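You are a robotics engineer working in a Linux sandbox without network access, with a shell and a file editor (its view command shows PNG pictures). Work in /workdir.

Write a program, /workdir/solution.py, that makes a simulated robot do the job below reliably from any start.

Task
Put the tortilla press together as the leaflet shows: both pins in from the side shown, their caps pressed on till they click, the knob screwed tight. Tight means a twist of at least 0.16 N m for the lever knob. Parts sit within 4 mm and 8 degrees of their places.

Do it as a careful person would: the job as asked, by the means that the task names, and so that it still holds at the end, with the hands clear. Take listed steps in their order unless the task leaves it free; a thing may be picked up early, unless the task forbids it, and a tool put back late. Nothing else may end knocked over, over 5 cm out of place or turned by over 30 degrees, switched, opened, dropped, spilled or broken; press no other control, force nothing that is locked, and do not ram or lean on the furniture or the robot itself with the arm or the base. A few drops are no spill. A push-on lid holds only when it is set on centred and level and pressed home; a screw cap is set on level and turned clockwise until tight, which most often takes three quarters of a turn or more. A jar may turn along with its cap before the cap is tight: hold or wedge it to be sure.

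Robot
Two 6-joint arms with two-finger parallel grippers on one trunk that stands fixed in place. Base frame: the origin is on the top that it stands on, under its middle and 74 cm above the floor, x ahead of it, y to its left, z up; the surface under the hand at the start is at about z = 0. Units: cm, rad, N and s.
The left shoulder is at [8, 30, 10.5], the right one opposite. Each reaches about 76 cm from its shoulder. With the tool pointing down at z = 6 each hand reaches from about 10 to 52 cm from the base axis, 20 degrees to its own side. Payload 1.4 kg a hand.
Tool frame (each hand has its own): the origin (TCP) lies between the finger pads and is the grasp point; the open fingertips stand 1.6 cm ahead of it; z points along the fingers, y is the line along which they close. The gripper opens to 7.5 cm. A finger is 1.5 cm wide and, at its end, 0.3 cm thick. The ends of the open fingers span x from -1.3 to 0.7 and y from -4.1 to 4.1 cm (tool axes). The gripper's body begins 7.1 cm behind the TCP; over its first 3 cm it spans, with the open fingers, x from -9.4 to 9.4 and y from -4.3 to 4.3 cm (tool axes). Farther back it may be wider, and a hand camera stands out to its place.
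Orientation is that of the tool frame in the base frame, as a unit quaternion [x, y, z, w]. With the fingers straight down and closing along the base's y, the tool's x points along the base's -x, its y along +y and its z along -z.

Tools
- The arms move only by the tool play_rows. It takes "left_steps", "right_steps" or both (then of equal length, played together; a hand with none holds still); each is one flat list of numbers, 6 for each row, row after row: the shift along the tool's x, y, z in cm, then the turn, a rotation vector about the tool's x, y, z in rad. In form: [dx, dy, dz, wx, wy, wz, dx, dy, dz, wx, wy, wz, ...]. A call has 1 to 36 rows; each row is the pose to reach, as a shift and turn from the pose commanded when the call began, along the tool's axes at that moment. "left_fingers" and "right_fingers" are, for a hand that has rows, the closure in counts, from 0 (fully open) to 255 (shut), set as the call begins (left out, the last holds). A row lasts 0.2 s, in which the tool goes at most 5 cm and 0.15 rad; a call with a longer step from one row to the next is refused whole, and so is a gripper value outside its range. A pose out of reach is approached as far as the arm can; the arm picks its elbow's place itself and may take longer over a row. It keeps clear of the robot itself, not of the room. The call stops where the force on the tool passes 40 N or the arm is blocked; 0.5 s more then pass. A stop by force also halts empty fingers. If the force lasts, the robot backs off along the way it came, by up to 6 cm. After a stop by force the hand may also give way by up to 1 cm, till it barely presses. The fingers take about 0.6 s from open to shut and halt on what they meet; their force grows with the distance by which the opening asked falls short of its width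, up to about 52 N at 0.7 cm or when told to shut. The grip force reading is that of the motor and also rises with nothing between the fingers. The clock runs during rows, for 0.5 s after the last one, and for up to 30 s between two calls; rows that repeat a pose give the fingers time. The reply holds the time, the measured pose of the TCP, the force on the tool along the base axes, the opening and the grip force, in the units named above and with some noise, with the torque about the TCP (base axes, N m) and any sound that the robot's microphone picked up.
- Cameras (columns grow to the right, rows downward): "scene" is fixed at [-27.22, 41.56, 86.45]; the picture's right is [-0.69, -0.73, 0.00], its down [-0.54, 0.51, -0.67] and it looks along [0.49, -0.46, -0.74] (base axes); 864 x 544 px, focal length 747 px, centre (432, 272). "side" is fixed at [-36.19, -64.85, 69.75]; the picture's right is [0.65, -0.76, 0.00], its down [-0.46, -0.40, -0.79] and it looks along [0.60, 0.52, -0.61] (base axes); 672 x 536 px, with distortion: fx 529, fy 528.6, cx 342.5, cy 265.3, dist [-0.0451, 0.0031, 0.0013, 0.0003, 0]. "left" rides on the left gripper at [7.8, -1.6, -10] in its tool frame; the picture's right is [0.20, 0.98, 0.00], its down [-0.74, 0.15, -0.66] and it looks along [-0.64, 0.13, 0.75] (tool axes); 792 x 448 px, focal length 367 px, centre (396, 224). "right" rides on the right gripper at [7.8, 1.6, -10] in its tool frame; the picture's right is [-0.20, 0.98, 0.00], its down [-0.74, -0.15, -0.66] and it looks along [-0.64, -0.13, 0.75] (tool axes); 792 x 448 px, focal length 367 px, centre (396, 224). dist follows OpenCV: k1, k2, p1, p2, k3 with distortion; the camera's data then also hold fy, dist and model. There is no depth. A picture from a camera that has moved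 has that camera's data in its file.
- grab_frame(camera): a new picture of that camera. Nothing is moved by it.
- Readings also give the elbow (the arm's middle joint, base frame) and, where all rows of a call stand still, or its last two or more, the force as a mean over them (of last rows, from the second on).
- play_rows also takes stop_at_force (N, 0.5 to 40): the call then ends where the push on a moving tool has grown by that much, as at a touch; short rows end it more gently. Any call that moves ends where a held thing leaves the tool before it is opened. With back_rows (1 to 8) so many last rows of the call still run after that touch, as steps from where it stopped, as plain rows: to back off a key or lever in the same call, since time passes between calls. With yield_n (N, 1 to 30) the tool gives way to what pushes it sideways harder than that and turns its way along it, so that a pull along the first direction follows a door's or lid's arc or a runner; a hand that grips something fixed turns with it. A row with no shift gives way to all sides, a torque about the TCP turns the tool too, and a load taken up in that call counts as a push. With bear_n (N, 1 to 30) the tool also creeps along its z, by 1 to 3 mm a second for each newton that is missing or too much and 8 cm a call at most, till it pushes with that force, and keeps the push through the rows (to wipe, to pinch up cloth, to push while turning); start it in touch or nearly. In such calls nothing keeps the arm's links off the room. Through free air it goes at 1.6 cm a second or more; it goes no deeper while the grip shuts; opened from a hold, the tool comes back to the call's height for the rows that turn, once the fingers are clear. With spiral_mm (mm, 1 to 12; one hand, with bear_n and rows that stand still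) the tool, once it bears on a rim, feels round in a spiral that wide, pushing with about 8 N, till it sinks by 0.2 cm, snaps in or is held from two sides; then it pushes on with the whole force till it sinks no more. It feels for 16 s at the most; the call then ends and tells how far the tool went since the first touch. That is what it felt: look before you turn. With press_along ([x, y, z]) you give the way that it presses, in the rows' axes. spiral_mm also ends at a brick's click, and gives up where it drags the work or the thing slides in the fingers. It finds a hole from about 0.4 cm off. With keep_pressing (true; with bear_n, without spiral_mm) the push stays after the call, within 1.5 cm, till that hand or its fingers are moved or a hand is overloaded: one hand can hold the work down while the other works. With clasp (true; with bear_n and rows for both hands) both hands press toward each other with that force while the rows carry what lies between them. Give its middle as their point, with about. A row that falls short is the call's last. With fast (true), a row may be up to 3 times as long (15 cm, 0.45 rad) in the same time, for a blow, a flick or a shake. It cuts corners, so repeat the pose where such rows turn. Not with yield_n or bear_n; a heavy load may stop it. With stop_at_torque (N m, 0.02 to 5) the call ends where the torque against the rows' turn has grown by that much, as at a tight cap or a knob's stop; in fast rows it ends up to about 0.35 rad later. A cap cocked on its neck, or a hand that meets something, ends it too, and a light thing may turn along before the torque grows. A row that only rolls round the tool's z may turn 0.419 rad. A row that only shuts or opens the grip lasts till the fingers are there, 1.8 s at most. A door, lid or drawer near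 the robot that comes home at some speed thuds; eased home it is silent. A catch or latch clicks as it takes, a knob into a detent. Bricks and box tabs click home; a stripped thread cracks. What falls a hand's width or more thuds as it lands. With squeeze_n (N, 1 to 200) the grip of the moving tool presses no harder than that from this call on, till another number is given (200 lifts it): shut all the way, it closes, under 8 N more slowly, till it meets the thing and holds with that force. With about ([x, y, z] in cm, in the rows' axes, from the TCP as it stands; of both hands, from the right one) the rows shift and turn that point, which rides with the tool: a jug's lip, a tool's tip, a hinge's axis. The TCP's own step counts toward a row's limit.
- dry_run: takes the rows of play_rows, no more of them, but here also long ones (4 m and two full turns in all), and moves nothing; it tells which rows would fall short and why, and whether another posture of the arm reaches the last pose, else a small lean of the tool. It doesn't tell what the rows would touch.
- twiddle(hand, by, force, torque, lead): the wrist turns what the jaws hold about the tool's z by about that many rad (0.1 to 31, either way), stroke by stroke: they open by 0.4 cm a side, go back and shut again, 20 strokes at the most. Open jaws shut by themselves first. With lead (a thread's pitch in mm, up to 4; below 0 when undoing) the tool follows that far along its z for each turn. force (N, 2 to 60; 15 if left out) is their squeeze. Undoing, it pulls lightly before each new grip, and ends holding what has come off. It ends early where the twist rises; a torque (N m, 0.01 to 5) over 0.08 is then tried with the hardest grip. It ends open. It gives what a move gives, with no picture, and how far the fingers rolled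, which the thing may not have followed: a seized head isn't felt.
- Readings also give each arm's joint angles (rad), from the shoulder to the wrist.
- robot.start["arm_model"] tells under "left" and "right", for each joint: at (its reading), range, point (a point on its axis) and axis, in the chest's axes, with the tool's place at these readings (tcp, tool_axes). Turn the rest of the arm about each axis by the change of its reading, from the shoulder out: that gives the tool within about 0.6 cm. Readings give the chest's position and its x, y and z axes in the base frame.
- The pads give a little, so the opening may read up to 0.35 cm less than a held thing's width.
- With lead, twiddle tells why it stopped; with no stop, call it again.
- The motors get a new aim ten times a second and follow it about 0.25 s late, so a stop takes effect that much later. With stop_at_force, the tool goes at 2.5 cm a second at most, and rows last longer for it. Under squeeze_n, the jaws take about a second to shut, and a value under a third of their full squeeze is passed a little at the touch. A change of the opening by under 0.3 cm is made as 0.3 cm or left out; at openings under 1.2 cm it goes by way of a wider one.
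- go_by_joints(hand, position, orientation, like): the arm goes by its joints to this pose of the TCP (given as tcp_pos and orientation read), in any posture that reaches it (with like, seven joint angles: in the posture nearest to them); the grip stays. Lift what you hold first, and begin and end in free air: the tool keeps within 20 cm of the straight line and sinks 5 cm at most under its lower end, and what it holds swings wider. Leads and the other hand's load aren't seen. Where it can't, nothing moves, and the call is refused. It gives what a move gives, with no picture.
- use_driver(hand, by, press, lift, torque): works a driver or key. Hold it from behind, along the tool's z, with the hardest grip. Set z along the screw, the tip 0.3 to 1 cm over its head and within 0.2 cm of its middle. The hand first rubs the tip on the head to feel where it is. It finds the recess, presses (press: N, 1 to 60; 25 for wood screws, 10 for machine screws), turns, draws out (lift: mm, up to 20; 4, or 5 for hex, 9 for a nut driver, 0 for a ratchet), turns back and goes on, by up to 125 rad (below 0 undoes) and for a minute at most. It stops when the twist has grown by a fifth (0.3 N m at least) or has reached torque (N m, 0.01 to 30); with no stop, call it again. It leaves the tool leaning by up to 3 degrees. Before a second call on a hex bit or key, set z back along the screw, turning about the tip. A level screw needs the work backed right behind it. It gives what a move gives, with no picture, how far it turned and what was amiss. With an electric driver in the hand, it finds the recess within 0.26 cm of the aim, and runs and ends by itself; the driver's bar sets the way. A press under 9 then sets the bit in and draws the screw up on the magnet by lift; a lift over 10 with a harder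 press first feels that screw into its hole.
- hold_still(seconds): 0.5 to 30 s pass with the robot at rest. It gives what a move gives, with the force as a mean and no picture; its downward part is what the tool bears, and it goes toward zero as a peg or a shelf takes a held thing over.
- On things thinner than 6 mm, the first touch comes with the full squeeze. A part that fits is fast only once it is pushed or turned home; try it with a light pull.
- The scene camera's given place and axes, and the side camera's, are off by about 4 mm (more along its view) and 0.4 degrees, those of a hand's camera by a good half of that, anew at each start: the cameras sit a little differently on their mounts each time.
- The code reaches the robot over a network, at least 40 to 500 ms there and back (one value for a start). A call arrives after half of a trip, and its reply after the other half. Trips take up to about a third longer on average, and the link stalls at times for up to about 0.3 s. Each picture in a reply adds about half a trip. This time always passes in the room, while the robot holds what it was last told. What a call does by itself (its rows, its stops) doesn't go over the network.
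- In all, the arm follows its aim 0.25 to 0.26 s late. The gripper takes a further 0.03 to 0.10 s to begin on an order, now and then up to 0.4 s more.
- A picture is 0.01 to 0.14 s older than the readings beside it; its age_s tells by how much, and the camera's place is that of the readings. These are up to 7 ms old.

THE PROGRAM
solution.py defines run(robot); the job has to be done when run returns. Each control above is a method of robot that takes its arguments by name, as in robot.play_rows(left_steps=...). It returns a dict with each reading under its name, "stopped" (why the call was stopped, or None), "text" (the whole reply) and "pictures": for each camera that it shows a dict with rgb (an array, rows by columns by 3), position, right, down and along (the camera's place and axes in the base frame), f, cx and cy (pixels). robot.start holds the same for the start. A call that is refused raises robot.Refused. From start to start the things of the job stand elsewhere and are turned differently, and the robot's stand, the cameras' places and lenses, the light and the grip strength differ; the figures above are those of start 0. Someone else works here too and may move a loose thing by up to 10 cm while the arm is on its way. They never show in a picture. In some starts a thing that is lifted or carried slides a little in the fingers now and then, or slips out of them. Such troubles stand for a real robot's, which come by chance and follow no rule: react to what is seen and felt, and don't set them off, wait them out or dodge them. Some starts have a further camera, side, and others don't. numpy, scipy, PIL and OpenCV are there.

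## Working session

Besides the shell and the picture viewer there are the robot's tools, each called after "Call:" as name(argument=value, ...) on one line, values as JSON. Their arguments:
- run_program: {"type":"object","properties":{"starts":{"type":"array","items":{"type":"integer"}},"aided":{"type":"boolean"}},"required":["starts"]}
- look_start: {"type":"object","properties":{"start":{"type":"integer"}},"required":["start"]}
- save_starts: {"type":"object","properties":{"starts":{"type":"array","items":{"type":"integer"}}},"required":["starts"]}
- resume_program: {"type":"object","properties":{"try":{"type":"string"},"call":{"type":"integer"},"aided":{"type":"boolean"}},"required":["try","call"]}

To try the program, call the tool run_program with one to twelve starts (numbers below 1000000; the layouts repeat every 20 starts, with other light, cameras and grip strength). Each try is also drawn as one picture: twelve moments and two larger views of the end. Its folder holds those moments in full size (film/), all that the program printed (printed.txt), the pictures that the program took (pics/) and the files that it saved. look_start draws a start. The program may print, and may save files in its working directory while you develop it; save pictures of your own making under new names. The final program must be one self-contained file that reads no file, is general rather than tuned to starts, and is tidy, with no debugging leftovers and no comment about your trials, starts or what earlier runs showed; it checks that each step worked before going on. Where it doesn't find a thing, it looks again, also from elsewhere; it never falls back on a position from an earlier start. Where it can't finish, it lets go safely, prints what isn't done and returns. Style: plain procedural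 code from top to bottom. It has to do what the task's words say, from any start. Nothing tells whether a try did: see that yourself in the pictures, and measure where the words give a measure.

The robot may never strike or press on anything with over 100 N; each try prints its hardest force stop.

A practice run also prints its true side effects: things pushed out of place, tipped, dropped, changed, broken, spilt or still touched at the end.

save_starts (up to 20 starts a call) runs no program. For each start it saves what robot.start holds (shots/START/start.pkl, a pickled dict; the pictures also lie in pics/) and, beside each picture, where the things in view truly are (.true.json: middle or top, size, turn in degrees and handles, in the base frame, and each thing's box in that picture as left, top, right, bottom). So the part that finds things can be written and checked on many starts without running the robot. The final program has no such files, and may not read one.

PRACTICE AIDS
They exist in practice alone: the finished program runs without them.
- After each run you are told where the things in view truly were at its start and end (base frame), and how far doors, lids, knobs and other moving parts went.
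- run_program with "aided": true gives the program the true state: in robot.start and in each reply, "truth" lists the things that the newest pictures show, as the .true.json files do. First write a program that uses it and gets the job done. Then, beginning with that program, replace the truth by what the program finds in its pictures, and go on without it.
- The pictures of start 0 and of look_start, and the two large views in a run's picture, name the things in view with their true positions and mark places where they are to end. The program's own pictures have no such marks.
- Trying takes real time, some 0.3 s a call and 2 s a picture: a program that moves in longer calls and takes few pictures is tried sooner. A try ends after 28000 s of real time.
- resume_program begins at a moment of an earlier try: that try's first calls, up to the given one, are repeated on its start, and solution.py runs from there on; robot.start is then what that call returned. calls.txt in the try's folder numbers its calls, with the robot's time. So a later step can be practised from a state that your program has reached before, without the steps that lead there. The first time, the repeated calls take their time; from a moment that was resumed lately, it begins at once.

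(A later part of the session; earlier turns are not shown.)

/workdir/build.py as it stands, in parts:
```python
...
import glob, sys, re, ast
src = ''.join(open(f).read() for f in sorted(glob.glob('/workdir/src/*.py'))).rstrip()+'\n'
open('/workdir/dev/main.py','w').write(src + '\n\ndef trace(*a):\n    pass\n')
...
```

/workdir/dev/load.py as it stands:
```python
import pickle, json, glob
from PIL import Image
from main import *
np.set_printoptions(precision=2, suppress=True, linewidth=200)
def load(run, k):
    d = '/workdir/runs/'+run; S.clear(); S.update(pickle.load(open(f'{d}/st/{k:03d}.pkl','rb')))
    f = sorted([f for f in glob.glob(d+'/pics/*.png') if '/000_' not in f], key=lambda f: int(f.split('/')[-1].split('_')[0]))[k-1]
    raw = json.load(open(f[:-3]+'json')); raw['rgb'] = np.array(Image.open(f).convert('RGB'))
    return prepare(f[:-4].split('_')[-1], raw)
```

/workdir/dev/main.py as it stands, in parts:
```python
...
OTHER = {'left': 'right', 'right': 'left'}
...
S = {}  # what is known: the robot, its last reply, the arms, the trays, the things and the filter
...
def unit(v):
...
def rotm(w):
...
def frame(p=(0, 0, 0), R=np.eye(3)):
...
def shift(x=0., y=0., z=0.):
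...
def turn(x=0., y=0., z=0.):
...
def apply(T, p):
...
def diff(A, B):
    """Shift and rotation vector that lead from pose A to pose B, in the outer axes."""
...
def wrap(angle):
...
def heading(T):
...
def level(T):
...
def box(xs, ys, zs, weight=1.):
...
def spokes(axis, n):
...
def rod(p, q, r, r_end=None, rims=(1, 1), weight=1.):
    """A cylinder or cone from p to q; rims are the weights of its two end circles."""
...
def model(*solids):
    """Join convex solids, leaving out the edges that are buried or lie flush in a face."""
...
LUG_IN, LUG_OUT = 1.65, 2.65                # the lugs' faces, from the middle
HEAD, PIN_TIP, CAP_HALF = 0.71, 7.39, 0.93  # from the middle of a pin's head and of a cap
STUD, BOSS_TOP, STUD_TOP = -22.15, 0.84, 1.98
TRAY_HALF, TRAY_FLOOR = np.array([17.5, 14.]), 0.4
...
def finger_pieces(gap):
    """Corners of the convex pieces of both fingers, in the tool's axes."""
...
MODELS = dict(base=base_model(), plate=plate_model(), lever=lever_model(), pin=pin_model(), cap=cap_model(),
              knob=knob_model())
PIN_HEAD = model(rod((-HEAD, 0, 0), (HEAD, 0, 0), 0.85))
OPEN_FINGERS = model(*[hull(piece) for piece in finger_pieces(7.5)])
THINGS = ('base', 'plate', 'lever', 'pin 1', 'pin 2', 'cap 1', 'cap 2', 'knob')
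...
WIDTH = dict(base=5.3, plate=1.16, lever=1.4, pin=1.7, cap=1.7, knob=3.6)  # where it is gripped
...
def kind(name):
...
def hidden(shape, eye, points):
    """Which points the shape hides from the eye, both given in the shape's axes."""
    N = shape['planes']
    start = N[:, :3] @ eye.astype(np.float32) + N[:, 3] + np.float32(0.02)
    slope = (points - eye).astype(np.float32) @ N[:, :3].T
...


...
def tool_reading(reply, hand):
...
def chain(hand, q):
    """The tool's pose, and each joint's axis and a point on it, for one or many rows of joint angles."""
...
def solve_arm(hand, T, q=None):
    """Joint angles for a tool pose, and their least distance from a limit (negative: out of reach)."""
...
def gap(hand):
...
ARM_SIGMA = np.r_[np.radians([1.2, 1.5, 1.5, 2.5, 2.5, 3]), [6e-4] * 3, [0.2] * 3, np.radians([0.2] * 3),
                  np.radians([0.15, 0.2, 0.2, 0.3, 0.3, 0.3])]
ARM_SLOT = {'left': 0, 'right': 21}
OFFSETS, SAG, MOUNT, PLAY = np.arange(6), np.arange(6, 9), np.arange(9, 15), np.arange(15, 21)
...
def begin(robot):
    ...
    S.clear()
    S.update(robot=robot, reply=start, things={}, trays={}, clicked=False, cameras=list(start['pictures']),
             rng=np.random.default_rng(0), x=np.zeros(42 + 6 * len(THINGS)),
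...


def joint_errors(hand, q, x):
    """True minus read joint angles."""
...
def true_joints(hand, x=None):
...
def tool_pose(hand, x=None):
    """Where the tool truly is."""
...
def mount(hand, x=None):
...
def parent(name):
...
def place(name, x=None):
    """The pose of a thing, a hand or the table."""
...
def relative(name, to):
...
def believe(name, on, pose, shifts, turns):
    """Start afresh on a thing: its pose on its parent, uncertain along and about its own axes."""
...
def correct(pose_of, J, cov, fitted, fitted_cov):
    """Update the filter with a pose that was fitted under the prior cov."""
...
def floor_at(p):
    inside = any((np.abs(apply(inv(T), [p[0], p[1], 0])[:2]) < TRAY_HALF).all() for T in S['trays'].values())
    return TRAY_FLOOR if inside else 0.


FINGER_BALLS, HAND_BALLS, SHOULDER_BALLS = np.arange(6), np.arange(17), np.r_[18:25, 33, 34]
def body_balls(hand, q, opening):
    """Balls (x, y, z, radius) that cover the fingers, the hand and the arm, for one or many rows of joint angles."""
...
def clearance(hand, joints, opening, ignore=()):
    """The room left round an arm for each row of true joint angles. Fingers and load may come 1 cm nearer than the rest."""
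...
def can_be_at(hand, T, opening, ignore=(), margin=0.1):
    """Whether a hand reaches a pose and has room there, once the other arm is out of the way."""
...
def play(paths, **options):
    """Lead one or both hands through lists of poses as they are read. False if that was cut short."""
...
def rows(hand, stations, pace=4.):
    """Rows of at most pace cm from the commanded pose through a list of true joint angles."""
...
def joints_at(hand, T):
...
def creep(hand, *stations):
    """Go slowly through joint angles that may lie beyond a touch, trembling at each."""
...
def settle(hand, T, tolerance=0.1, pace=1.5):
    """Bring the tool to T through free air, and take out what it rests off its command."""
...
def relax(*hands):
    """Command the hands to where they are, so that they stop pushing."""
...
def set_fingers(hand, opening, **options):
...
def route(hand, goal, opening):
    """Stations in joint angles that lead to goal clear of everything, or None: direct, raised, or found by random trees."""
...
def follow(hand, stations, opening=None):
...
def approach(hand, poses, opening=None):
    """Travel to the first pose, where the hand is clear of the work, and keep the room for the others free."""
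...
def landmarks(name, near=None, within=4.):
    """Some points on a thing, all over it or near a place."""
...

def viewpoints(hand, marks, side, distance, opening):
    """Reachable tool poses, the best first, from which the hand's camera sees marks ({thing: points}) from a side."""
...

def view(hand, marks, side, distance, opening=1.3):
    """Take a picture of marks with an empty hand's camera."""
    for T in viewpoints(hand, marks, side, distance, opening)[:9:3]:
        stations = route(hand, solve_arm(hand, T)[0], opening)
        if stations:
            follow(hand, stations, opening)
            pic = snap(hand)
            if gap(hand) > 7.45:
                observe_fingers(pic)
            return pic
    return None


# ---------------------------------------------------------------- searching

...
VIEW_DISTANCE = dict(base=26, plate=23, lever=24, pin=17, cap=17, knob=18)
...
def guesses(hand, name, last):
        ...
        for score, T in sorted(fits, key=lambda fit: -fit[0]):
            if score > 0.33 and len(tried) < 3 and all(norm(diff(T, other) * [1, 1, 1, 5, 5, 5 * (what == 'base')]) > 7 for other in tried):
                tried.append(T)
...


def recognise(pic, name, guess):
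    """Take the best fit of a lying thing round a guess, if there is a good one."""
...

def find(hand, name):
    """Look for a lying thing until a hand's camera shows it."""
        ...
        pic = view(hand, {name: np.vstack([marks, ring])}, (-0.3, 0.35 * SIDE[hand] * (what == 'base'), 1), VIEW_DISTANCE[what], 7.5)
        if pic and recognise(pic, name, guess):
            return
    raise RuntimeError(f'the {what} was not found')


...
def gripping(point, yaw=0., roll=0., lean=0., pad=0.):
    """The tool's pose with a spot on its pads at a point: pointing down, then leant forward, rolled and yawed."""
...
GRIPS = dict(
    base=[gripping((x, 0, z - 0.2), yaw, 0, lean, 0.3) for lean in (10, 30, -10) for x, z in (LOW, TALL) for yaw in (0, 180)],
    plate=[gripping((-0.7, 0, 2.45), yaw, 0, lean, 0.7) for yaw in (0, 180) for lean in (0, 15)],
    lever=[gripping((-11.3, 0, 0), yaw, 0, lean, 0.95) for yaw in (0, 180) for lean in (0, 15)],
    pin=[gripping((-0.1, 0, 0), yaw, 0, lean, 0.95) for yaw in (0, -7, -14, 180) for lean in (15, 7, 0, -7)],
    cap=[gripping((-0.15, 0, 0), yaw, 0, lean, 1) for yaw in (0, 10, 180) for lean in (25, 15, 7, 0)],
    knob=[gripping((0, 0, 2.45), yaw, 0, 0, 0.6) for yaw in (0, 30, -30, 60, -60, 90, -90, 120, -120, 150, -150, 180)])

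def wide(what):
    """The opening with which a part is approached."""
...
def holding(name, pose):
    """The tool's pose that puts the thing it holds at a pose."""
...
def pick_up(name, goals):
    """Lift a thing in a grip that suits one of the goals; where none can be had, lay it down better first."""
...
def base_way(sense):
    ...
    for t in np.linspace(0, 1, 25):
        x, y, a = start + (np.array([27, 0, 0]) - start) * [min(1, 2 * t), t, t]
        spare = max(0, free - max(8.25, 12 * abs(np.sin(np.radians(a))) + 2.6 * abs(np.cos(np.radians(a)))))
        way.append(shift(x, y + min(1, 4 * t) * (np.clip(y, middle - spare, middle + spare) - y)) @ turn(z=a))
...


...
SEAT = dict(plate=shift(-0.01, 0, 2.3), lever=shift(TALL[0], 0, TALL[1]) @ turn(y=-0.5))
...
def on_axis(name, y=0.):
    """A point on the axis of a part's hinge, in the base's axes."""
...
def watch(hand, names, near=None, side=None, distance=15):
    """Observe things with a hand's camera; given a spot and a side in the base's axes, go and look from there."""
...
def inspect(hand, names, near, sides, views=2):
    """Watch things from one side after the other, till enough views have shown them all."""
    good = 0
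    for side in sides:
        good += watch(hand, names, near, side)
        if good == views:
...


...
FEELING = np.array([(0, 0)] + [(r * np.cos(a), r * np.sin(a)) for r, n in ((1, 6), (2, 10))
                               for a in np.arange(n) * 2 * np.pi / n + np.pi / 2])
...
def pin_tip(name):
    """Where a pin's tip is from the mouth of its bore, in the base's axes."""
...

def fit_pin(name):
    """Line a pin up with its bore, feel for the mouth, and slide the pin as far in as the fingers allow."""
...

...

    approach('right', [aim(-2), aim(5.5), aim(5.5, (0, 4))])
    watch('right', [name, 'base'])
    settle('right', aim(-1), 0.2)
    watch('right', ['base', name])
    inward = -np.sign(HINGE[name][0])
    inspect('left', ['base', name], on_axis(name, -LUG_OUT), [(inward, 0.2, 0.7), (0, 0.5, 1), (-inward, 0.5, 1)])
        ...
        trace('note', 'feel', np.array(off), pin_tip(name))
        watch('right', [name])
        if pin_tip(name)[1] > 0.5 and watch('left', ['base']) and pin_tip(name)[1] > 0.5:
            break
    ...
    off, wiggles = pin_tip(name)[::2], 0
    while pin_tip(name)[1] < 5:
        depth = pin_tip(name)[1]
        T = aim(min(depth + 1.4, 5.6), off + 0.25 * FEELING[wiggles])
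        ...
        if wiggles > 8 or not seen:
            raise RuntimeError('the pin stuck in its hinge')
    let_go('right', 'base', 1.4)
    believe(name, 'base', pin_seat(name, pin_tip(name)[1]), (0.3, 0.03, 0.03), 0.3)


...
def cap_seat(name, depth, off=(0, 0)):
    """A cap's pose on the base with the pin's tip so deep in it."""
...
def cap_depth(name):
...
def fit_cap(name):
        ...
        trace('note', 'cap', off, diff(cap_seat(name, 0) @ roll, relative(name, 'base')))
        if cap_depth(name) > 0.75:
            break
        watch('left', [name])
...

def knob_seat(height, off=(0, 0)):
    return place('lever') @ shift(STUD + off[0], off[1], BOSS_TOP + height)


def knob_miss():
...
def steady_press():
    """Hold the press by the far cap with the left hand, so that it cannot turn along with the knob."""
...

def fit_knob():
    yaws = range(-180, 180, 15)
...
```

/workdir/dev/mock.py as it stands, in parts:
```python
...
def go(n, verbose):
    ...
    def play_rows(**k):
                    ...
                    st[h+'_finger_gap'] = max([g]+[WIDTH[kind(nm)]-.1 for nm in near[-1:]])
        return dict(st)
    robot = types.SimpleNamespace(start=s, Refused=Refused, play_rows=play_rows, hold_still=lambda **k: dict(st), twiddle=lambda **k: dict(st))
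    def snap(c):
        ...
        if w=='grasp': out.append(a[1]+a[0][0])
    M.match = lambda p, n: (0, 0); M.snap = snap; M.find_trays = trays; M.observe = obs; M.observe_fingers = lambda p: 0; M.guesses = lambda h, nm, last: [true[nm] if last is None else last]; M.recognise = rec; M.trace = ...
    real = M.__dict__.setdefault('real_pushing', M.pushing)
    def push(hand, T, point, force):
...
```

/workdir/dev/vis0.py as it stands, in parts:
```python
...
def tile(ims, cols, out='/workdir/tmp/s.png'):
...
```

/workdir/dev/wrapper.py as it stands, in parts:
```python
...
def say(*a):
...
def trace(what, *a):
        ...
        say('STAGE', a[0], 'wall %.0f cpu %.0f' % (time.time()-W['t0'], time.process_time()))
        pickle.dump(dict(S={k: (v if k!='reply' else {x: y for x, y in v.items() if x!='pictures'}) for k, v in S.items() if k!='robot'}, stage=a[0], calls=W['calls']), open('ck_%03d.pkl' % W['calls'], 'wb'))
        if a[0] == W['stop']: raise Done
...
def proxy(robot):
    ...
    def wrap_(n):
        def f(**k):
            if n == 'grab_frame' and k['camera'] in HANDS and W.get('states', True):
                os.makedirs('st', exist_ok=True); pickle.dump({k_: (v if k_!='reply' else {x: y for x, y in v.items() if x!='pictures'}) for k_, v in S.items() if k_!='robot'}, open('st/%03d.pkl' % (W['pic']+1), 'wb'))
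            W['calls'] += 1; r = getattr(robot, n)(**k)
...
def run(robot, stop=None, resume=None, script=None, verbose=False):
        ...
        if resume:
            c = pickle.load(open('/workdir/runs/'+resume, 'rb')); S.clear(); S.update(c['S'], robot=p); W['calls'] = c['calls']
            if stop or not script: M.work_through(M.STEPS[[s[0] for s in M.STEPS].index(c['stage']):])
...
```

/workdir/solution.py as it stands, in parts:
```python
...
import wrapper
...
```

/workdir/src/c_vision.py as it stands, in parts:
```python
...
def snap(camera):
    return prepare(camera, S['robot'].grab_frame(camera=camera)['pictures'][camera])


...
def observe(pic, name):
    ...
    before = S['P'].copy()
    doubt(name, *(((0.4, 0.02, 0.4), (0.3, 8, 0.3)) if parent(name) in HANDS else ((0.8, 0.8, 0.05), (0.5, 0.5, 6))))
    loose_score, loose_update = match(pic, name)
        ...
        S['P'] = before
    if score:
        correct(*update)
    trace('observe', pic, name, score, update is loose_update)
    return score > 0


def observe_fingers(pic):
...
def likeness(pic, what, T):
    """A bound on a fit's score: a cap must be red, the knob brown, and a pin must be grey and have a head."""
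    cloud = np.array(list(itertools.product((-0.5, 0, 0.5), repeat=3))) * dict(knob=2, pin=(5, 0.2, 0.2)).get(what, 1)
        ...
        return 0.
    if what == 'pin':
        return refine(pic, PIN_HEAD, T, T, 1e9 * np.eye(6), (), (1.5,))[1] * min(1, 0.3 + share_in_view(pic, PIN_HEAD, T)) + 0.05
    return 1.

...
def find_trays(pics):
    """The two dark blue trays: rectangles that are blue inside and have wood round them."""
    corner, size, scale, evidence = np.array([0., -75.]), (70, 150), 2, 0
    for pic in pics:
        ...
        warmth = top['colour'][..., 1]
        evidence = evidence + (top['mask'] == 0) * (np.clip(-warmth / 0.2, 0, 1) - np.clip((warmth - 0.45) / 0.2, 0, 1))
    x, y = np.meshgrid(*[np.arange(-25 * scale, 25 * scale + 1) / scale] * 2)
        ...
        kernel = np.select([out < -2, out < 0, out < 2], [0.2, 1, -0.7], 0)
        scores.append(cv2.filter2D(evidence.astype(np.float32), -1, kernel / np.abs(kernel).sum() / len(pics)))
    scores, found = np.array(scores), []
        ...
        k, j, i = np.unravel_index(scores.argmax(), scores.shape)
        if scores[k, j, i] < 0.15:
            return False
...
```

```bash
cd /workdir; export OMP_NUM_THREADS=1; rm -rf tmp/src_v2; cp -r src tmp/src_v2; cat > dev/ed.py <<'E'
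import glob,re
def sub(a,b):
    hits=[f for f in glob.glob('/workdir/src/*.py') for _ in range(open(f).read().count(a))]
    assert len(hits)==1,(len(hits),a)
    s=open(hits[0]).read(); open(hits[0],'w').write(s.replace(a,b))
def fn(name,new):
    """replace a whole top-level function"""
    for f in glob.glob('/workdir/src/*.py'):
        s=open(f).read(); m=re.search(r'^def '+name+r'\(.*?(?=\n\n\n|\n*\Z)',s,re.S|re.M)
        if m: open(f,'w').write((s[:m.start()]+new.strip('\n')+s[m.end():]).replace('\n\n\n\n\n\n','\n\n\n')); return
    raise KeyError(name)
E
cd dev; python3 - <<'E'
from ed import *
sub("""    \"\"\"Which points the shape hides from the eye, both given in the shape's axes.\"\"\"
    N = shape['planes']
    start = N[:, :3] @ eye.astype(np.float32) + N[:, 3] + np.float32(0.02)""","""    \"\"\"Which points the shape hides from an eye, or each from its own eye, all in the shape's axes.\"\"\"
    N = shape['planes']
    start = eye.astype(np.float32) @ N[:, :3].T + N[:, 3] + np.float32(0.02)""")
fn('viewpoints','''
def view_costs(hand, joints, marks, side, distance, opening):
    """How badly each posture serves to see marks ({thing: points}) from a side and a distance, and the room it lacks."""
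    points, owners = np.vstack(list(marks.values())), np.repeat(list(marks), [len(p) for p in marks.values()])
    tools, camera = chain(hand, joints)[0], mount(hand)
    eyes, local = (tools @ camera)[:, :3, 3], apply(inv(tools), points)
    seen = apply(inv(camera), local)
    angles = np.arctan2(seen[..., :2], seen[..., 2:])
    outside = np.maximum(np.abs(angles) - (0.72, 0.45), 0).sum(2)
    lost = hidden(model(*map(hull, finger_pieces(opening))), camera[:3, 3], local.reshape(-1, 3))
    starts, ends = np.repeat(eyes, len(points), 0), np.tile(points, (len(eyes), 1))
    for name in S['things']:
        back = inv(place(name))
        lost |= hidden(MODELS[kind(name)], apply(back, starts), apply(back, ends)) & np.tile(owners != name, len(eyes))
    for *centre, r in body_balls(OTHER[hand], true_joints(OTHER[hand]), gap(OTHER[hand]))[HAND_BALLS]:
        along = np.clip(((centre - starts) * (ends - starts)).sum(1) / ((ends - starts) ** 2).sum(1), 0, 1)
        lost |= norm(starts + along[:, None] * (ends - starts) - centre, axis=1) < 0.9 * r
    lost = lost.reshape(outside.shape) | (outside > 0) | (angles[..., 1] > 0.3)
    sights = eyes - points.mean(0)
    ranges = norm(sights, axis=1) / distance
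    lack = np.maximum(np.maximum(3.3 - clearance(hand, joints, opening), (9 if opening > 7 else 6) - tools[:, 2, 3]), 0)
    cost = 2 * np.maximum(ranges, ranges ** -3) + (np.arccos(0.9999 * unit(sights) @ unit(side)) / 0.6) ** 2
    cost += 5 * (lost + outside).mean(1) + 0.7 * angles[..., 0].mean(1) ** 2 + lack
    return cost + 1.5 * (1 + tools[:, 2, 2]) ** 2 + 0.15 * norm(joints - true_joints(hand), axis=1), lack


def viewpoint(hand, marks, *wishes):
    """True joint angles for a good view, bred from random postures; None if none has room."""
    rng, errors = S['rng'], joint_errors(hand, S[hand]['q'], S['x'])
    low = np.maximum(S[hand]['range'][:, 0] + errors + 0.12, (-9, -9, 0.85, -9, 0.7, -9))
    high = np.minimum(S[hand]['range'][:, 1] + errors - 0.12, (9, 9, 9, 9, 2.4, 9))
    out = np.vstack(list(marks.values())).mean(0) - S[hand]['point'][0]
    facing = np.arctan2(out[1], out[0]) * S[hand]['axis'][0][2]
    best = rng.normal((facing, 0.1, 1.8, 1, 1.57, 0), (0.4, 0.4, 0.4, 0.3, 0.3, 1.3), (500, 6))
    for step in (0, 0.2, 0.14, 0.08, 0.04):
        joints = np.repeat(best, 500 // len(best), 0)
        joints = np.clip(joints + rng.normal(0, step, (500, 6)) * (0.6, 0.7, 0.7, 1, 1, 2), low, high)
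        cost, lack = view_costs(hand, joints, marks, *wishes)
        best = joints[np.argsort(cost)[:25]]
    k = np.argmin(cost + 99 * (lack > 0.3))
    return joints[k] if lack[k] <= 0.3 else None
''')
fn('view','''
def view(hand, marks, side, distance, opening=1.3):
    """Take a picture of marks with an empty hand's camera."""
    for _ in range(3):
        goal = viewpoint(hand, marks, side, distance, opening)
        stations = goal is not None and route(hand, goal, opening)
        if stations:
            follow(hand, stations, opening)
            pic = snap(hand)
            if gap(hand) > 7.45:
                observe_fingers(pic)
            return pic
    return None
''')
E
cd ..; python3 build.py; cd dev; cat > t_x.py <<'E'
from load import *
import time
for run,k,hand,name,near,sides in (('007_start1',55,'right','cap 1',on_axis('cap 1',LUG_OUT+1),[(1,-.3,.7),(0,-.5,1),(-1,-.5,1)]),('007_start29',45,'left','pin 1',on_axis('pin 1',-LUG_OUT),[(1,.2,.7),(0,.5,1),(-1,.5,1)]),('007_start1',79,'left','pin 2',on_axis('pin 2',-LUG_OUT),[(-1,.2,.7),(0,.5,1),(1,.5,1)]),('007_start1',97,'right','cap 2',on_axis('cap 2',LUG_OUT+1),[(-1,-.3,.7),(0,-.5,1),(1,-.5,1)])):
    load(run,k); print(name)
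    for side in sides:
      for _ in range(2):
        marks={n: landmarks(n, apply(place('base'), near), 8 if kind(n)=='pin' else 4.5) for n in ('base',name)}
        a=(marks,place('base')[:3,:3]@side,15,1.3)
        t=time.time(); q=viewpoint(hand,*a); t=time.time()-t
        if q is None: print(side,None); continue
        e=(chain(hand,q)[0]@mount(hand))[:3,3]-apply(place('base'),near)
        print(side,'%.1fs'%t,e,'r %.0f'%norm(e),q,view_costs(hand,q[None],*a)[0], route(hand,q,1.3) is not None)
E
python3 t_x.py
```

```text
cap 1
(1, -0.3, 0.7) 1.2s [24.52 -0.69  9.94] r 26 [ 0.91  0.59  1.25  0.95  0.91 -1.88] [6.57] True
(1, -0.3, 0.7) 1.3s [17.13 -7.64 18.5 ] r 26 [0.49 0.45 1.75 1.1  0.7  1.66] [7.05] True
(0, -0.5, 1) 1.2s [  1.01 -18.39  20.33] r 27 [ 1.64 -0.39  2.2   1.13  1.79 -1.59] [6.27] True
(0, -0.5, 1) 1.4s [ -0.91 -17.95  16.76] r 25 [0.58 0.17 2.06 1.05 0.9  0.6 ] [6.02] True
(-1, -0.5, 1) 1.3s [-13.6  -11.18  19.89] r 27 [ 1.18 -0.58  2.47  0.72  1.36  1.9 ] [5.79] True
(-1, -0.5, 1) 1.9s [-17.01 -14.43  23.48] r 32 [ 1.21 -0.36  2.05  1.3   1.38  1.44] [6.75] True
pin 1
(1, 0.2, 0.7) 1.5s [27.05  5.53 12.5 ] r 30 [ 0.81  0.35  1.6   0.71  0.99 -1.92] [6.7] True
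(1, 0.2, 0.7) 1.7s [26.95  6.84 15.7 ] r 32 [ 0.78  0.34  1.44  0.94  0.95 -1.92] [6.89] True
(0, 0.5, 1) 1.7s [ 1.08 16.4  18.77] r 25 [0.58 0.25 1.92 1.26 0.93 0.48] [5.65] True
(0, 0.5, 1) 1.7s [-11.98  15.76  20.09] r 28 [ 0.86 -0.61  2.5   0.82  1.04  1.36] [6.14] True
(-1, 0.5, 1) 1.6s [-18.32  17.45  16.53] r 30 [ 1.38 -0.75  2.39  0.87  1.73  1.23] [5.8] True
(-1, 0.5, 1) 1.7s [-10.07  15.54  18.57] r 26 [ 0.79 -0.43  2.51  0.77  0.94  1.23] [5.51] True
pin 2
(-1, 0.2, 0.7) 1.7s [-23.24   4.69  13.91] r 27 [ 0.76 -0.29  2.08  0.99  1.73  1.19] [5.77] True
(-1, 0.2, 0.7) 1.7s [-24.99  -0.6    9.65] r 27 [ 1.06 -0.23  2.14  0.83  2.07  1.41] [5.59] True
(0, 0.5, 1) 1.7s [-8.56 13.36 15.22] r 22 [0.24 0.45 1.51 1.33 1.09 0.37] [6.16] True
(0, 0.5, 1) 1.6s [-8.44 13.76 16.22] r 23 [0.21 0.44 1.53 1.35 1.04 0.41] [6.22] True
(1, 0.5, 1) 1.8s [11.91 23.58 10.53] r 28 [ 0.28  0.38  1.46  0.78  1.16 -1.45] [6.67] True
(1, 0.5, 1) 1.7s [12.31 14.47 25.99] r 32 [0.03 0.47 1.28 1.38 0.7  1.91] [6.17] True
cap 2
(-1, -0.3, 0.7) 1.2s [-21.39  -4.43   7.9 ] r 23 [1.09 0.06 1.95 0.35 1.95 0.78] [4.74] True
(-1, -0.3, 0.7) 1.3s [-21.43  -4.46   7.57] r 23 [1.12 0.09 1.89 0.45 2.06 0.79] [4.73] True
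(0, -0.5, 1) 1.0s [  0.9  -15.38  17.44] r 23 [ 0.92  0.23  1.52  1.22  1.52 -1.9 ] [5.06] True
(0, -0.5, 1) 1.3s [  0.78 -15.5   18.45] r 24 [ 0.96  0.21  1.64  1.11  1.8  -1.93] [5.15] True
(1, -0.5, 1) 1.2s [ 14.43 -17.47  13.38] r 26 [ 0.51  0.36  1.45  0.67  0.79 -1.82] [6.21] True
(1, -0.5, 1) 1.0s [ 13.36 -19.16  14.26] r 27 [ 0.53  0.23  1.69  0.47  0.95 -1.93] [6.23] True
```

```bash
cd /workdir/dev; export OMP_NUM_THREADS=1; python3 - <<'E'
from ed import *
# --- key parts
sub("PIN_HEAD = model(rod((-HEAD, 0, 0), (HEAD, 0, 0), 0.85))\n",
"""TELLING_END = dict(pin=model(rod((-HEAD, 0, 0), (HEAD, 0, 0), 0.85)),
                   plate=model(rod((-10.2, -1.57, 1.05), (-10.2, 1.57, 1.05), 1.), box((-10.2, -7), (-1.57, 1.57), (0.55, 1.22), 0.3)))
""")
sub("a cap must be red, the knob brown, and a pin must be grey and have a head.", "a cap is red, the knob brown and a pin grey; a pin has a head, the plate a knuckle.")
sub("""    if what == 'pin':
        return refine(pic, PIN_HEAD, T, T, 1e9 * np.eye(6), (), (1.5,))[1] * min(1, 0.3 + share_in_view(pic, PIN_HEAD, T)) + 0.05
""","""    if what in TELLING_END:
        end = TELLING_END[what]
        return refine(pic, end, T, T, 1e9 * np.eye(6), (), (1.5,))[1] * min(1, 0.3 + share_in_view(pic, end, T)) + dict(pin=0.05, plate=0.2)[what]
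""")
sub("5 * (what == 'base')]) > 7","5 * (what in ('base', 'plate'))]) > 7")
# --- album
sub("things={}, trays={}, clicked=False,","things={}, trays={}, album=[], clicked=False,")
sub("""    return prepare(camera, S['robot'].grab_frame(camera=camera)['pictures'][camera])
""","""    pic = prepare(camera, S['robot'].grab_frame(camera=camera)['pictures'][camera])
    S['album'] = S['album'][-11:] + [pic]
    return pic
""")
sub("corner, size, scale, evidence = np.array([0., -75.]), (70, 150), 2, 0","corner, size, scale, evidence, views = np.array([0., -75.]), (70, 150), 2, 0, 0.2")
sub("""        evidence = evidence + (top['mask']""","""        views = views + (top['mask'] == 0)
        evidence = evidence + (top['mask']""")
sub("cv2.filter2D(evidence.astype(np.float32), -1, kernel / np.abs(kernel).sum() / len(pics))","cv2.filter2D((evidence / views).astype(np.float32), -1, kernel / np.abs(kernel).sum())")
sub("scores[k, j, i] < 0.15","scores[k, j, i] < 0.125")
sub("""        if score:
            correct(*update)


# ---""","""        if score:
            correct(*update)
    find_trays(S['album'])


# ---""")
sub("[:2]) < TRAY_HALF).all() for T in","[:2]) < TRAY_HALF + 0.7).all() for T in")
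sub("""        spare = max(0, free - max(8.25, 12 * abs(np.sin(np.radians(a))) + 2.6 * abs(np.cos(np.radians(a)))))""",
"""        spare = np.clip(free - max(8.25, 12 * abs(np.sin(np.radians(a))) + 2.6 * abs(np.cos(np.radians(a)))), 0, 5)""")
sub("np.array([27, 0, 0])","np.array([27.5, 0, 0])")
# --- cap direction
sub("""        if pic and recognise(pic, name, guess):
            return
""","""        if pic and recognise(pic, name, guess) and (what != 'cap' or tell_ends(hand, name)):
            return
""")
sub("def find(hand, name):",'''def tell_ends(hand, name):
    """Look at an end of a lying cap, and learn from the dark bore or its absence which way round it lies."""
    for end in (-1, 1):
        pic = view(hand, {name: landmarks(name)}, place(name)[:3, :3] @ (end, 0, 0.9), VIEW_DISTANCE['cap'], 7.5)
        if pic and observe(pic, name):
            T = inv(pic['pose']) @ place(name)
            facing, ring = unit(inv(T)[:3, 3])[0], spokes(np.array([1., 0, 0]), 16)
            middle, rim = [colours_at(pic, T, np.vstack([r * ring for r in radii]) + (np.sign(facing) * CAP_HALF, 0, 0))[:, 0]
                           for radii in ((0.08, 0.2), (0.5, 0.6))]
            if abs(facing) > 0.4 and len(middle) + len(rim) > 56:
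                trace('note', 'ends', facing, np.median(rim) - np.percentile(middle, 25))
                if (np.median(rim) - np.percentile(middle, 25) > 0.2) != (facing > 0):
                    believe(name, 'table', level(place(name)) @ turn(z=180), (0.3, 0.3, 0.06), (0.3, 2, 4))
                return True
    return False


def find(hand, name):''')
# --- slack
sub("(((0.4, 0.02, 0.4), (0.3, 8, 0.3)) if","(((0.4, 0.08, 0.4), (1.5, 8, 0.5)) if")
sub("""    \"\"\"Watch things from one side after the other, till enough views have shown them all.\"\"\"
    good = 0
""","""    \"\"\"Watch things from one side after the other, till enough views have shown them all.\"\"\"
    good, k = 0, ARM_SLOT[OTHER[hand]] + PLAY
    S['P'][k, k] += 2 * ARM_SIGMA[PLAY] ** 2  # these views are to count more than the other hand's own
""")
# --- pin
sub("""    watch('right', [name, 'base'])
    settle('right', aim(-1), 0.2)
    watch('right', ['base', name])
""","""    watch('right', ['base'])
    settle('right', aim(-1), 0.2)
""")
sub("""        watch('right', [name])
        if pin_tip(name)[1] > 0.5 and watch""","""        if pin_tip(name)[1] > 0.5 and watch""")
sub("""    while pin_tip(name)[1] < 5:
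""","""    while pin_tip(name)[1] < 4.85:
""")
sub("""            raise RuntimeError('the pin stuck in its hinge')
""","""            raise RuntimeError('the pin stuck in its hinge')
        if wiggles == 1 and depth > 2:
            off = ease_grip(name)
""")
sub("def fit_pin(name):",'''def ease_grip(name):
    """Let a pin that binds line itself up in its bore, and grip it anew. Gives how far it is off the axis."""
    relax('right')
    set_fingers('right', WIDTH['pin'] + 0.6)
    set_fingers('right', 0)
    head = relative(name, 'base')
    straightened = frame(head[:3, 3], rotm(np.cross(head[:3, 0], (0, 1, 0)) * (1, 0, 0)) @ head[:3, :3])
    believe(name, 'right', inv(tool_pose('right')) @ place('base') @ straightened, (0.1, 0.03, 0.1), (0.5, 1, 0.5))
    return pin_tip(name)[::2]


def fit_pin(name):''')
sub("        if cap_depth(name) > 0.75:\n","        if cap_depth(name) > 0.75 and norm((relative(name, 'base') - cap_seat(name, 0))[:3:2, 3]) < 0.6:\n")
# --- knob
sub("knob=[gripping((0, 0, 2.45), yaw, 0, 0, 0.6)","knob=[gripping((0, 0, 2.45), yaw, 0, 10, 0.4)")
fn('fit_knob','''
def stroke_headings():
    """The knob's headings, clockwise, through which the right hand can turn it in one stroke."""
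    def possible(a):
        return all(can_be_at('right', knob_seat(z) @ turn(z=a) @ GRIPS['knob'][0], wide('knob'), THINGS, 0.04) for z in (0, 2.5))

    run = max((list(run) for good, run in itertools.groupby(np.arange(210, -70, -7.5), possible) if good), key=len, default=[])
    if len(run) < 8:
        raise RuntimeError('the place for the knob is out of reach')
    return run[max(1, (len(run) - 20) // 2):-1][:20]


def start_knob():
    """Bring the knob over the stud and dab it down until it sinks onto it."""
    headings = stroke_headings()
    pick_up('knob', [[knob_seat(0) @ turn(z=a)] for a in range(0, 360, 30)])
    facing = headings[0] + 180 - heading(inv(relative('knob', 'right')))

    def aim(height, off=(0, 0)):
        return holding('knob', knob_seat(height, off) @ turn(z=facing))

    def dab(off, height):
        settle('right', aim(height + 0.4, off), 0.08)
        creep('right', *[joints_at('right', aim(height - depth, off)) for depth in (0.05, 0.48)])
        trace('note', 'dab', np.array(off), knob_miss(), S['reply']['right_contact_force'])
        return tool_pose('right')[2, 3]

    approach('right', [aim(2.5), aim(0)])
    watch('right', ['knob', 'base', 'lever'])
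    settle('right', aim(1.9), 0.2)
    inspect('left', ['base', 'lever', 'knob'], apply(SEAT['lever'], (STUD, 0, 2)), KNOB_SIDES)
    dab((0.75, 0), STUD_TOP - BOSS_TOP)
    top = knob_miss()[2]
    if abs(top - STUD_TOP + BOSS_TOP) < 0.35:
        for off in 0.14 * FEELING:
            dab(off, top)
            before = knob_miss()[2]
            if before < top - 0.17:
                return
            watch('left', ['base', 'lever'])
            trace('truth', 'knob')
            top += knob_miss()[2] - before
    raise RuntimeError('the knob did not find its stud')


def grip_knob(T, squeeze):
    """Open the fingers round the knob, swing them about it to T, and shut them."""
    set_fingers('right', WIDTH['knob'] + 1.8)
    axis = frame(apply(T @ inv(GRIPS['knob'][0]), (0, 0, 0)))
    swing = wrap(heading(T) - heading(tool_pose('right')) - 60) + 60
    stations = [solve_arm('right', axis @ turn(z=-a) @ inv(axis) @ T)[0] for a in np.linspace(swing, 0, int(abs(swing) / 15) + 2)[1:]]
    play({'right': rows('right', stations + stations[-1:])})
    set_fingers('right', 0, squeeze_n=squeeze)
    if abs(gap('right') - WIDTH['knob']) > 0.5:
        believe('knob', 'table', lying('knob', *axis[:2, 3], 0), 3, 20)
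        raise RuntimeError('the knob came off its stud')


def fit_knob():
    if parent('knob') != 'lever':
        start_knob()
        believe('knob', 'lever', shift(STUD, 0, BOSS_TOP + THREAD), 0.1, 1)
    headings = stroke_headings()
    centred = place('base') @ SEAT['lever'] @ shift(STUD)
    centred[2, 3] = knob_seat(0)[2, 3]

    def aim(height, a):
        return centred @ shift(z=height) @ turn(z=a) @ GRIPS['knob'][0]

    S['right']['ahead'] += [solve_arm('right', aim(0, a))[0] for a in headings[::4]]
    steady_press()
    trace('stage', 'strokes')
    height = THREAD
    for stroke in range(24):
        lower = (inv(centred) @ tool_pose('right') @ inv(GRIPS['knob'][0]))[2, 3] - 0.15
        stations = [solve_arm('right', aim(lower, a))[0] for a in headings[1:]]
        went_on = play({'right': rows('right', stations)}, stop_at_torque=0.15)
        trace('note', 'stroke', stroke, lower, height, S['reply']['right_torque'], heading(tool_pose('right')))
        if not went_on or S['reply']['right_torque'][2] > 0.25:
            break
        height = max(0, height - PITCH * (headings[0] - headings[-1]) / 360)
        grip_knob(aim(height, headings[0]), 15)
    trace('stage', 'tighten')
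''')
sub("def knob_seat(height","""THREAD, PITCH = 0.75, 0.125  # the knob's way along the thread, in all and for a turn
KNOB_SIDES = (-0.5, 1, 0.5), (1, 0.5, 0.5), (0.3, 1, 0.6)


def knob_seat(height""")
E
cat > k1.py <<'E'
h='right'
def rep(tag, pic=True):
    r=S['reply']
    if pic: snap(h)
    T=tool_pose(h)
    say(tag, 'tool', (inv(N)@T@inv(GRIPS['knob'][0]))[:3,3], 'yaw %.1f'%heading(T), 'lag', np.degrees(diff(tool_reading(r,h),S[h]['command'])[5]), 'tq', r['right_torque'][2], 'F', np.array(r['right_contact_force']), r['right_finger_force'], *([(t['centre'], t['yaw']) for t in W['truth'] if t['name'] in ('lever knob','press lever')] if pic else []))
N=place('base')@SEAT['lever']@shift(STUD,0,BOSS_TOP); N=frame((*N[:2,3],knob_seat(0)[2,3]),N[:3,:3])
def aim(z,a): return N@shift(z=z)@turn(z=a)@GRIPS['knob'][0]
rep('start'); relax(h); rep('relaxed')
grip_knob(aim(0,100),200); rep('hard')
K=tool_pose(h)@inv(GRIPS['knob'][0])
for k in range(1,30):
    play({h: rows(h,[joints_at(h,K@turn(z=-1.5*k)@GRIPS['knob'][0])])}); rep('t%d'%k, k%4==0)
    if 'crack' in S['reply']['text'] or abs(S['reply']['right_torque'][2])>1.3: break
relax(h); rep('relaxed'); set_fingers(h,5.2); rep('open')
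E
cd ..; python3 build.py dev "resume='007_start1/ck_324.pkl'" "stop='tighten'" "script='k1.py'"; sed -i "s/S.update(c\['S'\], robot=p)/S.update(c['S'], robot=p, album=[])/; s/if k!='robot'}/if k not in ('robot','album')}/; s/if k_!='robot'}/if k_ not in ('robot','album')}/" dev/wrapper.py; grep -n album dev/wrapper.py | cut -c1-60; cd dev; cat t_find.py
```

```text
44:        pickle.dump(dict(S={k: (v if k!='reply' else {x: 
52:                os.makedirs('st', exist_ok=True); pickle.
65:            c = pickle.load(open('/workdir/runs/'+resume,
import pickle, json, time, types, sys
from main import *
np.set_printoptions(precision=1, suppress=True)
NAMES = {'base':'press base','plate':'upper press plate','lever':'press lever','pin':'hinge pin','cap':'pin cap','knob':'lever knob'}
def truepose(what, t):
    a = t['yaw']+{'pin':192,'cap':-262}.get(what,90); c = t['centre']
    return shift(c[0],c[1],c[2])@turn(z=a)@shift(*{'base':(-.1,0,-3.9),'plate':(1.475,0,-1.65),'lever':(11.3,0,-.52),'pin':(-3.34,0,0),'cap':(0,0,0),'knob':(0,0,-1.9)}[what])
if __name__=='__main__':
  for n in map(int, sys.argv[1:]):
    s = pickle.load(open(f'../shots/{n}/start.pkl','rb')); begin(types.SimpleNamespace(start=s)); th = {}
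    for c in s['pictures']:
        for t in json.load(open(f'../shots/{n}/pics/000_{c}.true.json'))['things']: th[(t['name'],tuple(t['centre']))] = t
    tr = lambda name: [t for t in th.values() if t['name']==name]
    pic = prepare('scene', s['pictures']['scene']); out = [f'{n}', str(find_trays([pic]))]
    for h, nm in zip(HANDS, ('blue plate tray','blue lever tray')): t = tr(nm)[0]; out.append('%.1f/%.0f' % (norm(S['trays'][h][:2,3]-t['centre'][:2]), wrap(heading(S['trays'][h])-t['yaw']-90)))
    L, R = S['trays']['left'][:2,3], S['trays']['right'][:2,3]
    for what, c, half in (('base',(L+R)/2-[3,0],(16,10)),('plate',L,(12,9)),('lever',R,(9,13)),('pin',R,(16,13)),('cap',L,(17,14)),('knob',R,(17,13))):
        t0 = time.time(); F = search(pic, what, c, half); o = f'| {what} {time.time()-t0:.1f}s'
        for sc, T in F[:3 if what=='pin' else 1 if what=='cap' else 2]:
            e = min((norm(apply(T,MIDDLE[what])-apply(truepose(what,t),MIDDLE[what])), abs(wrap(heading(T)-heading(truepose(what,t))))*(what not in('knob','cap'))) for t in tr(NAMES[what]))
            o += ' %.2f%s' % (sc, '+' if e[0]<2.5 and e[1]<10 else '-')
        out.append(o)
    print(*out)
```

```bash
cd /workdir/dev; export OMP_NUM_THREADS=1; python3 - <<'E'
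s=open('mock.py').read()
s=s.replace("M.trace = trace\n","M.trace = trace; M.tell_ends = lambda h, nm: bool(M.view(h, {nm: landmarks(nm)}, place(nm)[:3,:3]@(-1,0,.9), 17, 7.5))\n    rk = M.__dict__.setdefault('real_km', M.knob_miss); M.knob_miss = lambda: np.r_[rk()[:2], max(rk()[2], 1.14 if abs(rk()[0])>.3 else 0)]\n")
s=s.replace("        return dict(st)\n    robot","        if 'stop_at_torque' in k: N['strokes'] = N.get('strokes',0)+1; st['right_torque'] = [0,0,.5*(N['strokes']>2)]\n        return dict(st)\n    robot")
open('mock.py','w').write(s)
E
(python3 mock.py 1 2>&1 | tail -8) & python3 t_find.py 0 1 2 3 4 5 6 7 8 9 10 11 12 13 14 15 16 17 18 19 | cut -d'|' -f1,3; wait
```

```text
0 True 1.7/0 2.5/0 | plate 0.4s 0.46+ 0.32- 
1 True 0.2/-0 0.3/0 | plate 0.3s 0.62+ 0.38- 
2 True 2.0/-2 1.1/-2 | plate 0.2s 0.49+ 0.34- 
3 True 1.0/-2 0.1/0 | plate 0.2s 0.55+ 0.41- 
4 True 0.7/-2 1.2/-2 | plate 0.2s 0.48+ 0.36- 
5 True 0.2/0 0.9/0 | plate 0.3s 0.56+ 0.37- 
6 True 1.6/2 0.4/1 | plate 0.3s 0.50+ 0.35- 
7 True 1.2/2 1.0/2 | plate 0.3s 0.54+ 0.40- 
8 True 2.1/0 1.1/0 | plate 0.4s 0.40+ 0.38- 
9 True 0.5/2 0.4/0 | plate 0.3s 0.61+ 0.36- 
10 True 1.0/2 0.5/0 | plate 0.2s 0.46+ 0.34- 
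11 True 0.7/2 0.4/2 | plate 0.2s 0.49+ 0.31- 
12 True 0.6/-2 1.2/0 | plate 0.3s 0.40- 0.33- 
13 True 0.5/2 0.3/0 | plate 0.4s 0.45+ 0.45+ 
14 True 1.5/0 0.6/2 | plate 0.3s 0.48+ 0.34- 
15 True 1.9/2 0.4/0 | plate 0.3s 0.53+ 0.46+ 
16 True 0.9/2 0.8/0 | plate 0.3s 0.59+ 0.36- 
17 True 1.2/0 0.5/2 | plate 0.4s 0.61+ 0.36- 
18 True 0.2/0 1.1/-2 | plate 0.3s 0.35- 0.33- 
19 True 2.0/2 2.0/-0 | plate 0.3s 0.52+ 0.36- 
1 {'pics': 80, 'rows': 2077, 'calls': 227, 'strokes': 3} cpu 37 base [27.5  5. ] basel platel pin 1r cap 1l [l m0.84 d13 c4.3] [r m0.48 d7 c4.3] leverr pin 2r cap 2l [l m0.81 d10 c6.1] [r m0.63 d6 c6.1] knobr
```

Call:
resume_program(try="007_start1", call=324, aided=true)

```text
start 1: the program ran to its end; ended at 1102 s after 161 calls; force stops 0; side effects: tp cap1 is still touched; picture: runs/011_start1/film.png
truly, at the start (base frame, cm): press base middle [26.8, 8.5, 3.9], turned 87.0 degrees; upper press plate middle [37.1, 36.6, 2.0], turned 36.0 degrees; press lever middle [34.9, -13.2, 1.9], turned -93.0 degrees; hinge pin middle [39.3, -24.9, 1.3], turned -104.0 degrees; hinge pin middle [45.3, -25.2, 1.3], turned -104.0 degrees; lever knob middle [20.3, -28.1, 2.3], turned -108.0 degrees; pin cap middle [22.6, 38.0, 1.3], turned 178.0 degrees; pin cap middle [23.2, 31.6, 1.3], turned 178.0 degrees; blue lever tray middle [35.0, -20.2, 0.8], turned -93.0 degrees; blue plate tray middle [34.4, 40.2, 0.8], turned -85.0 degrees; yellow t-shirt middle [34.8, -48.0, 3.9], its own corners (two of the hem, then the upper outer ends) [[34.1, -52.9, 0.6], [35.8, -48.4, 0.5], [42.9, -42.7, 0.5], [24.2, -49.7, 0.5]], the middle of its top edge [33.8, -43.8, 1.1], 18% lying open; blue washing basket middle [34.2, -48.0, 3.5], turned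 -90.0 degrees; green dish towel middle [58.8, -48.4, 2.2], its own corners [[67.5, -41.9, 0.5], [50.7, -39.2, 0.5], [50.3, -53.8, 0.5], [67.5, -56.2, 0.5]], 25% lying open; grey linen basket middle [58.9, -48.0, 2.3], turned -90.0 degrees; press leaflet middle [63.8, 10.0, 13.3], turned -90.0 degrees; pink washing basket middle [34.2, 68.0, 3.5], turned -90.0 degrees
truly, at the end (base frame, cm): press base middle [26.7, 4.3, 3.9], turned -87.0 degrees; upper press plate middle [25.2, 4.2, 4.0], turned -87.0 degrees; press lever middle [25.6, 4.9, 7.1], turned -90.0 degrees; hinge pin middle [36.9, 4.8, 6.6], turned -178.0 degrees; hinge pin middle [16.4, 3.7, 3.3], turned -177.0 degrees; lever knob middle [14.7, 4.9, 9.4], turned 63.0 degrees; pin cap middle [16.2, 7.5, 3.3], turned 4.0 degrees; pin cap middle [36.8, 8.5, 6.6], turned 4.0 degrees; press leaflet middle [63.8, 10.0, 13.3], turned -90.0 degrees; blue lever tray middle [35.0, -20.2, 0.8], turned -93.0 degrees; blue plate tray middle [34.4, 40.2, 0.8], turned -85.0 degrees
```

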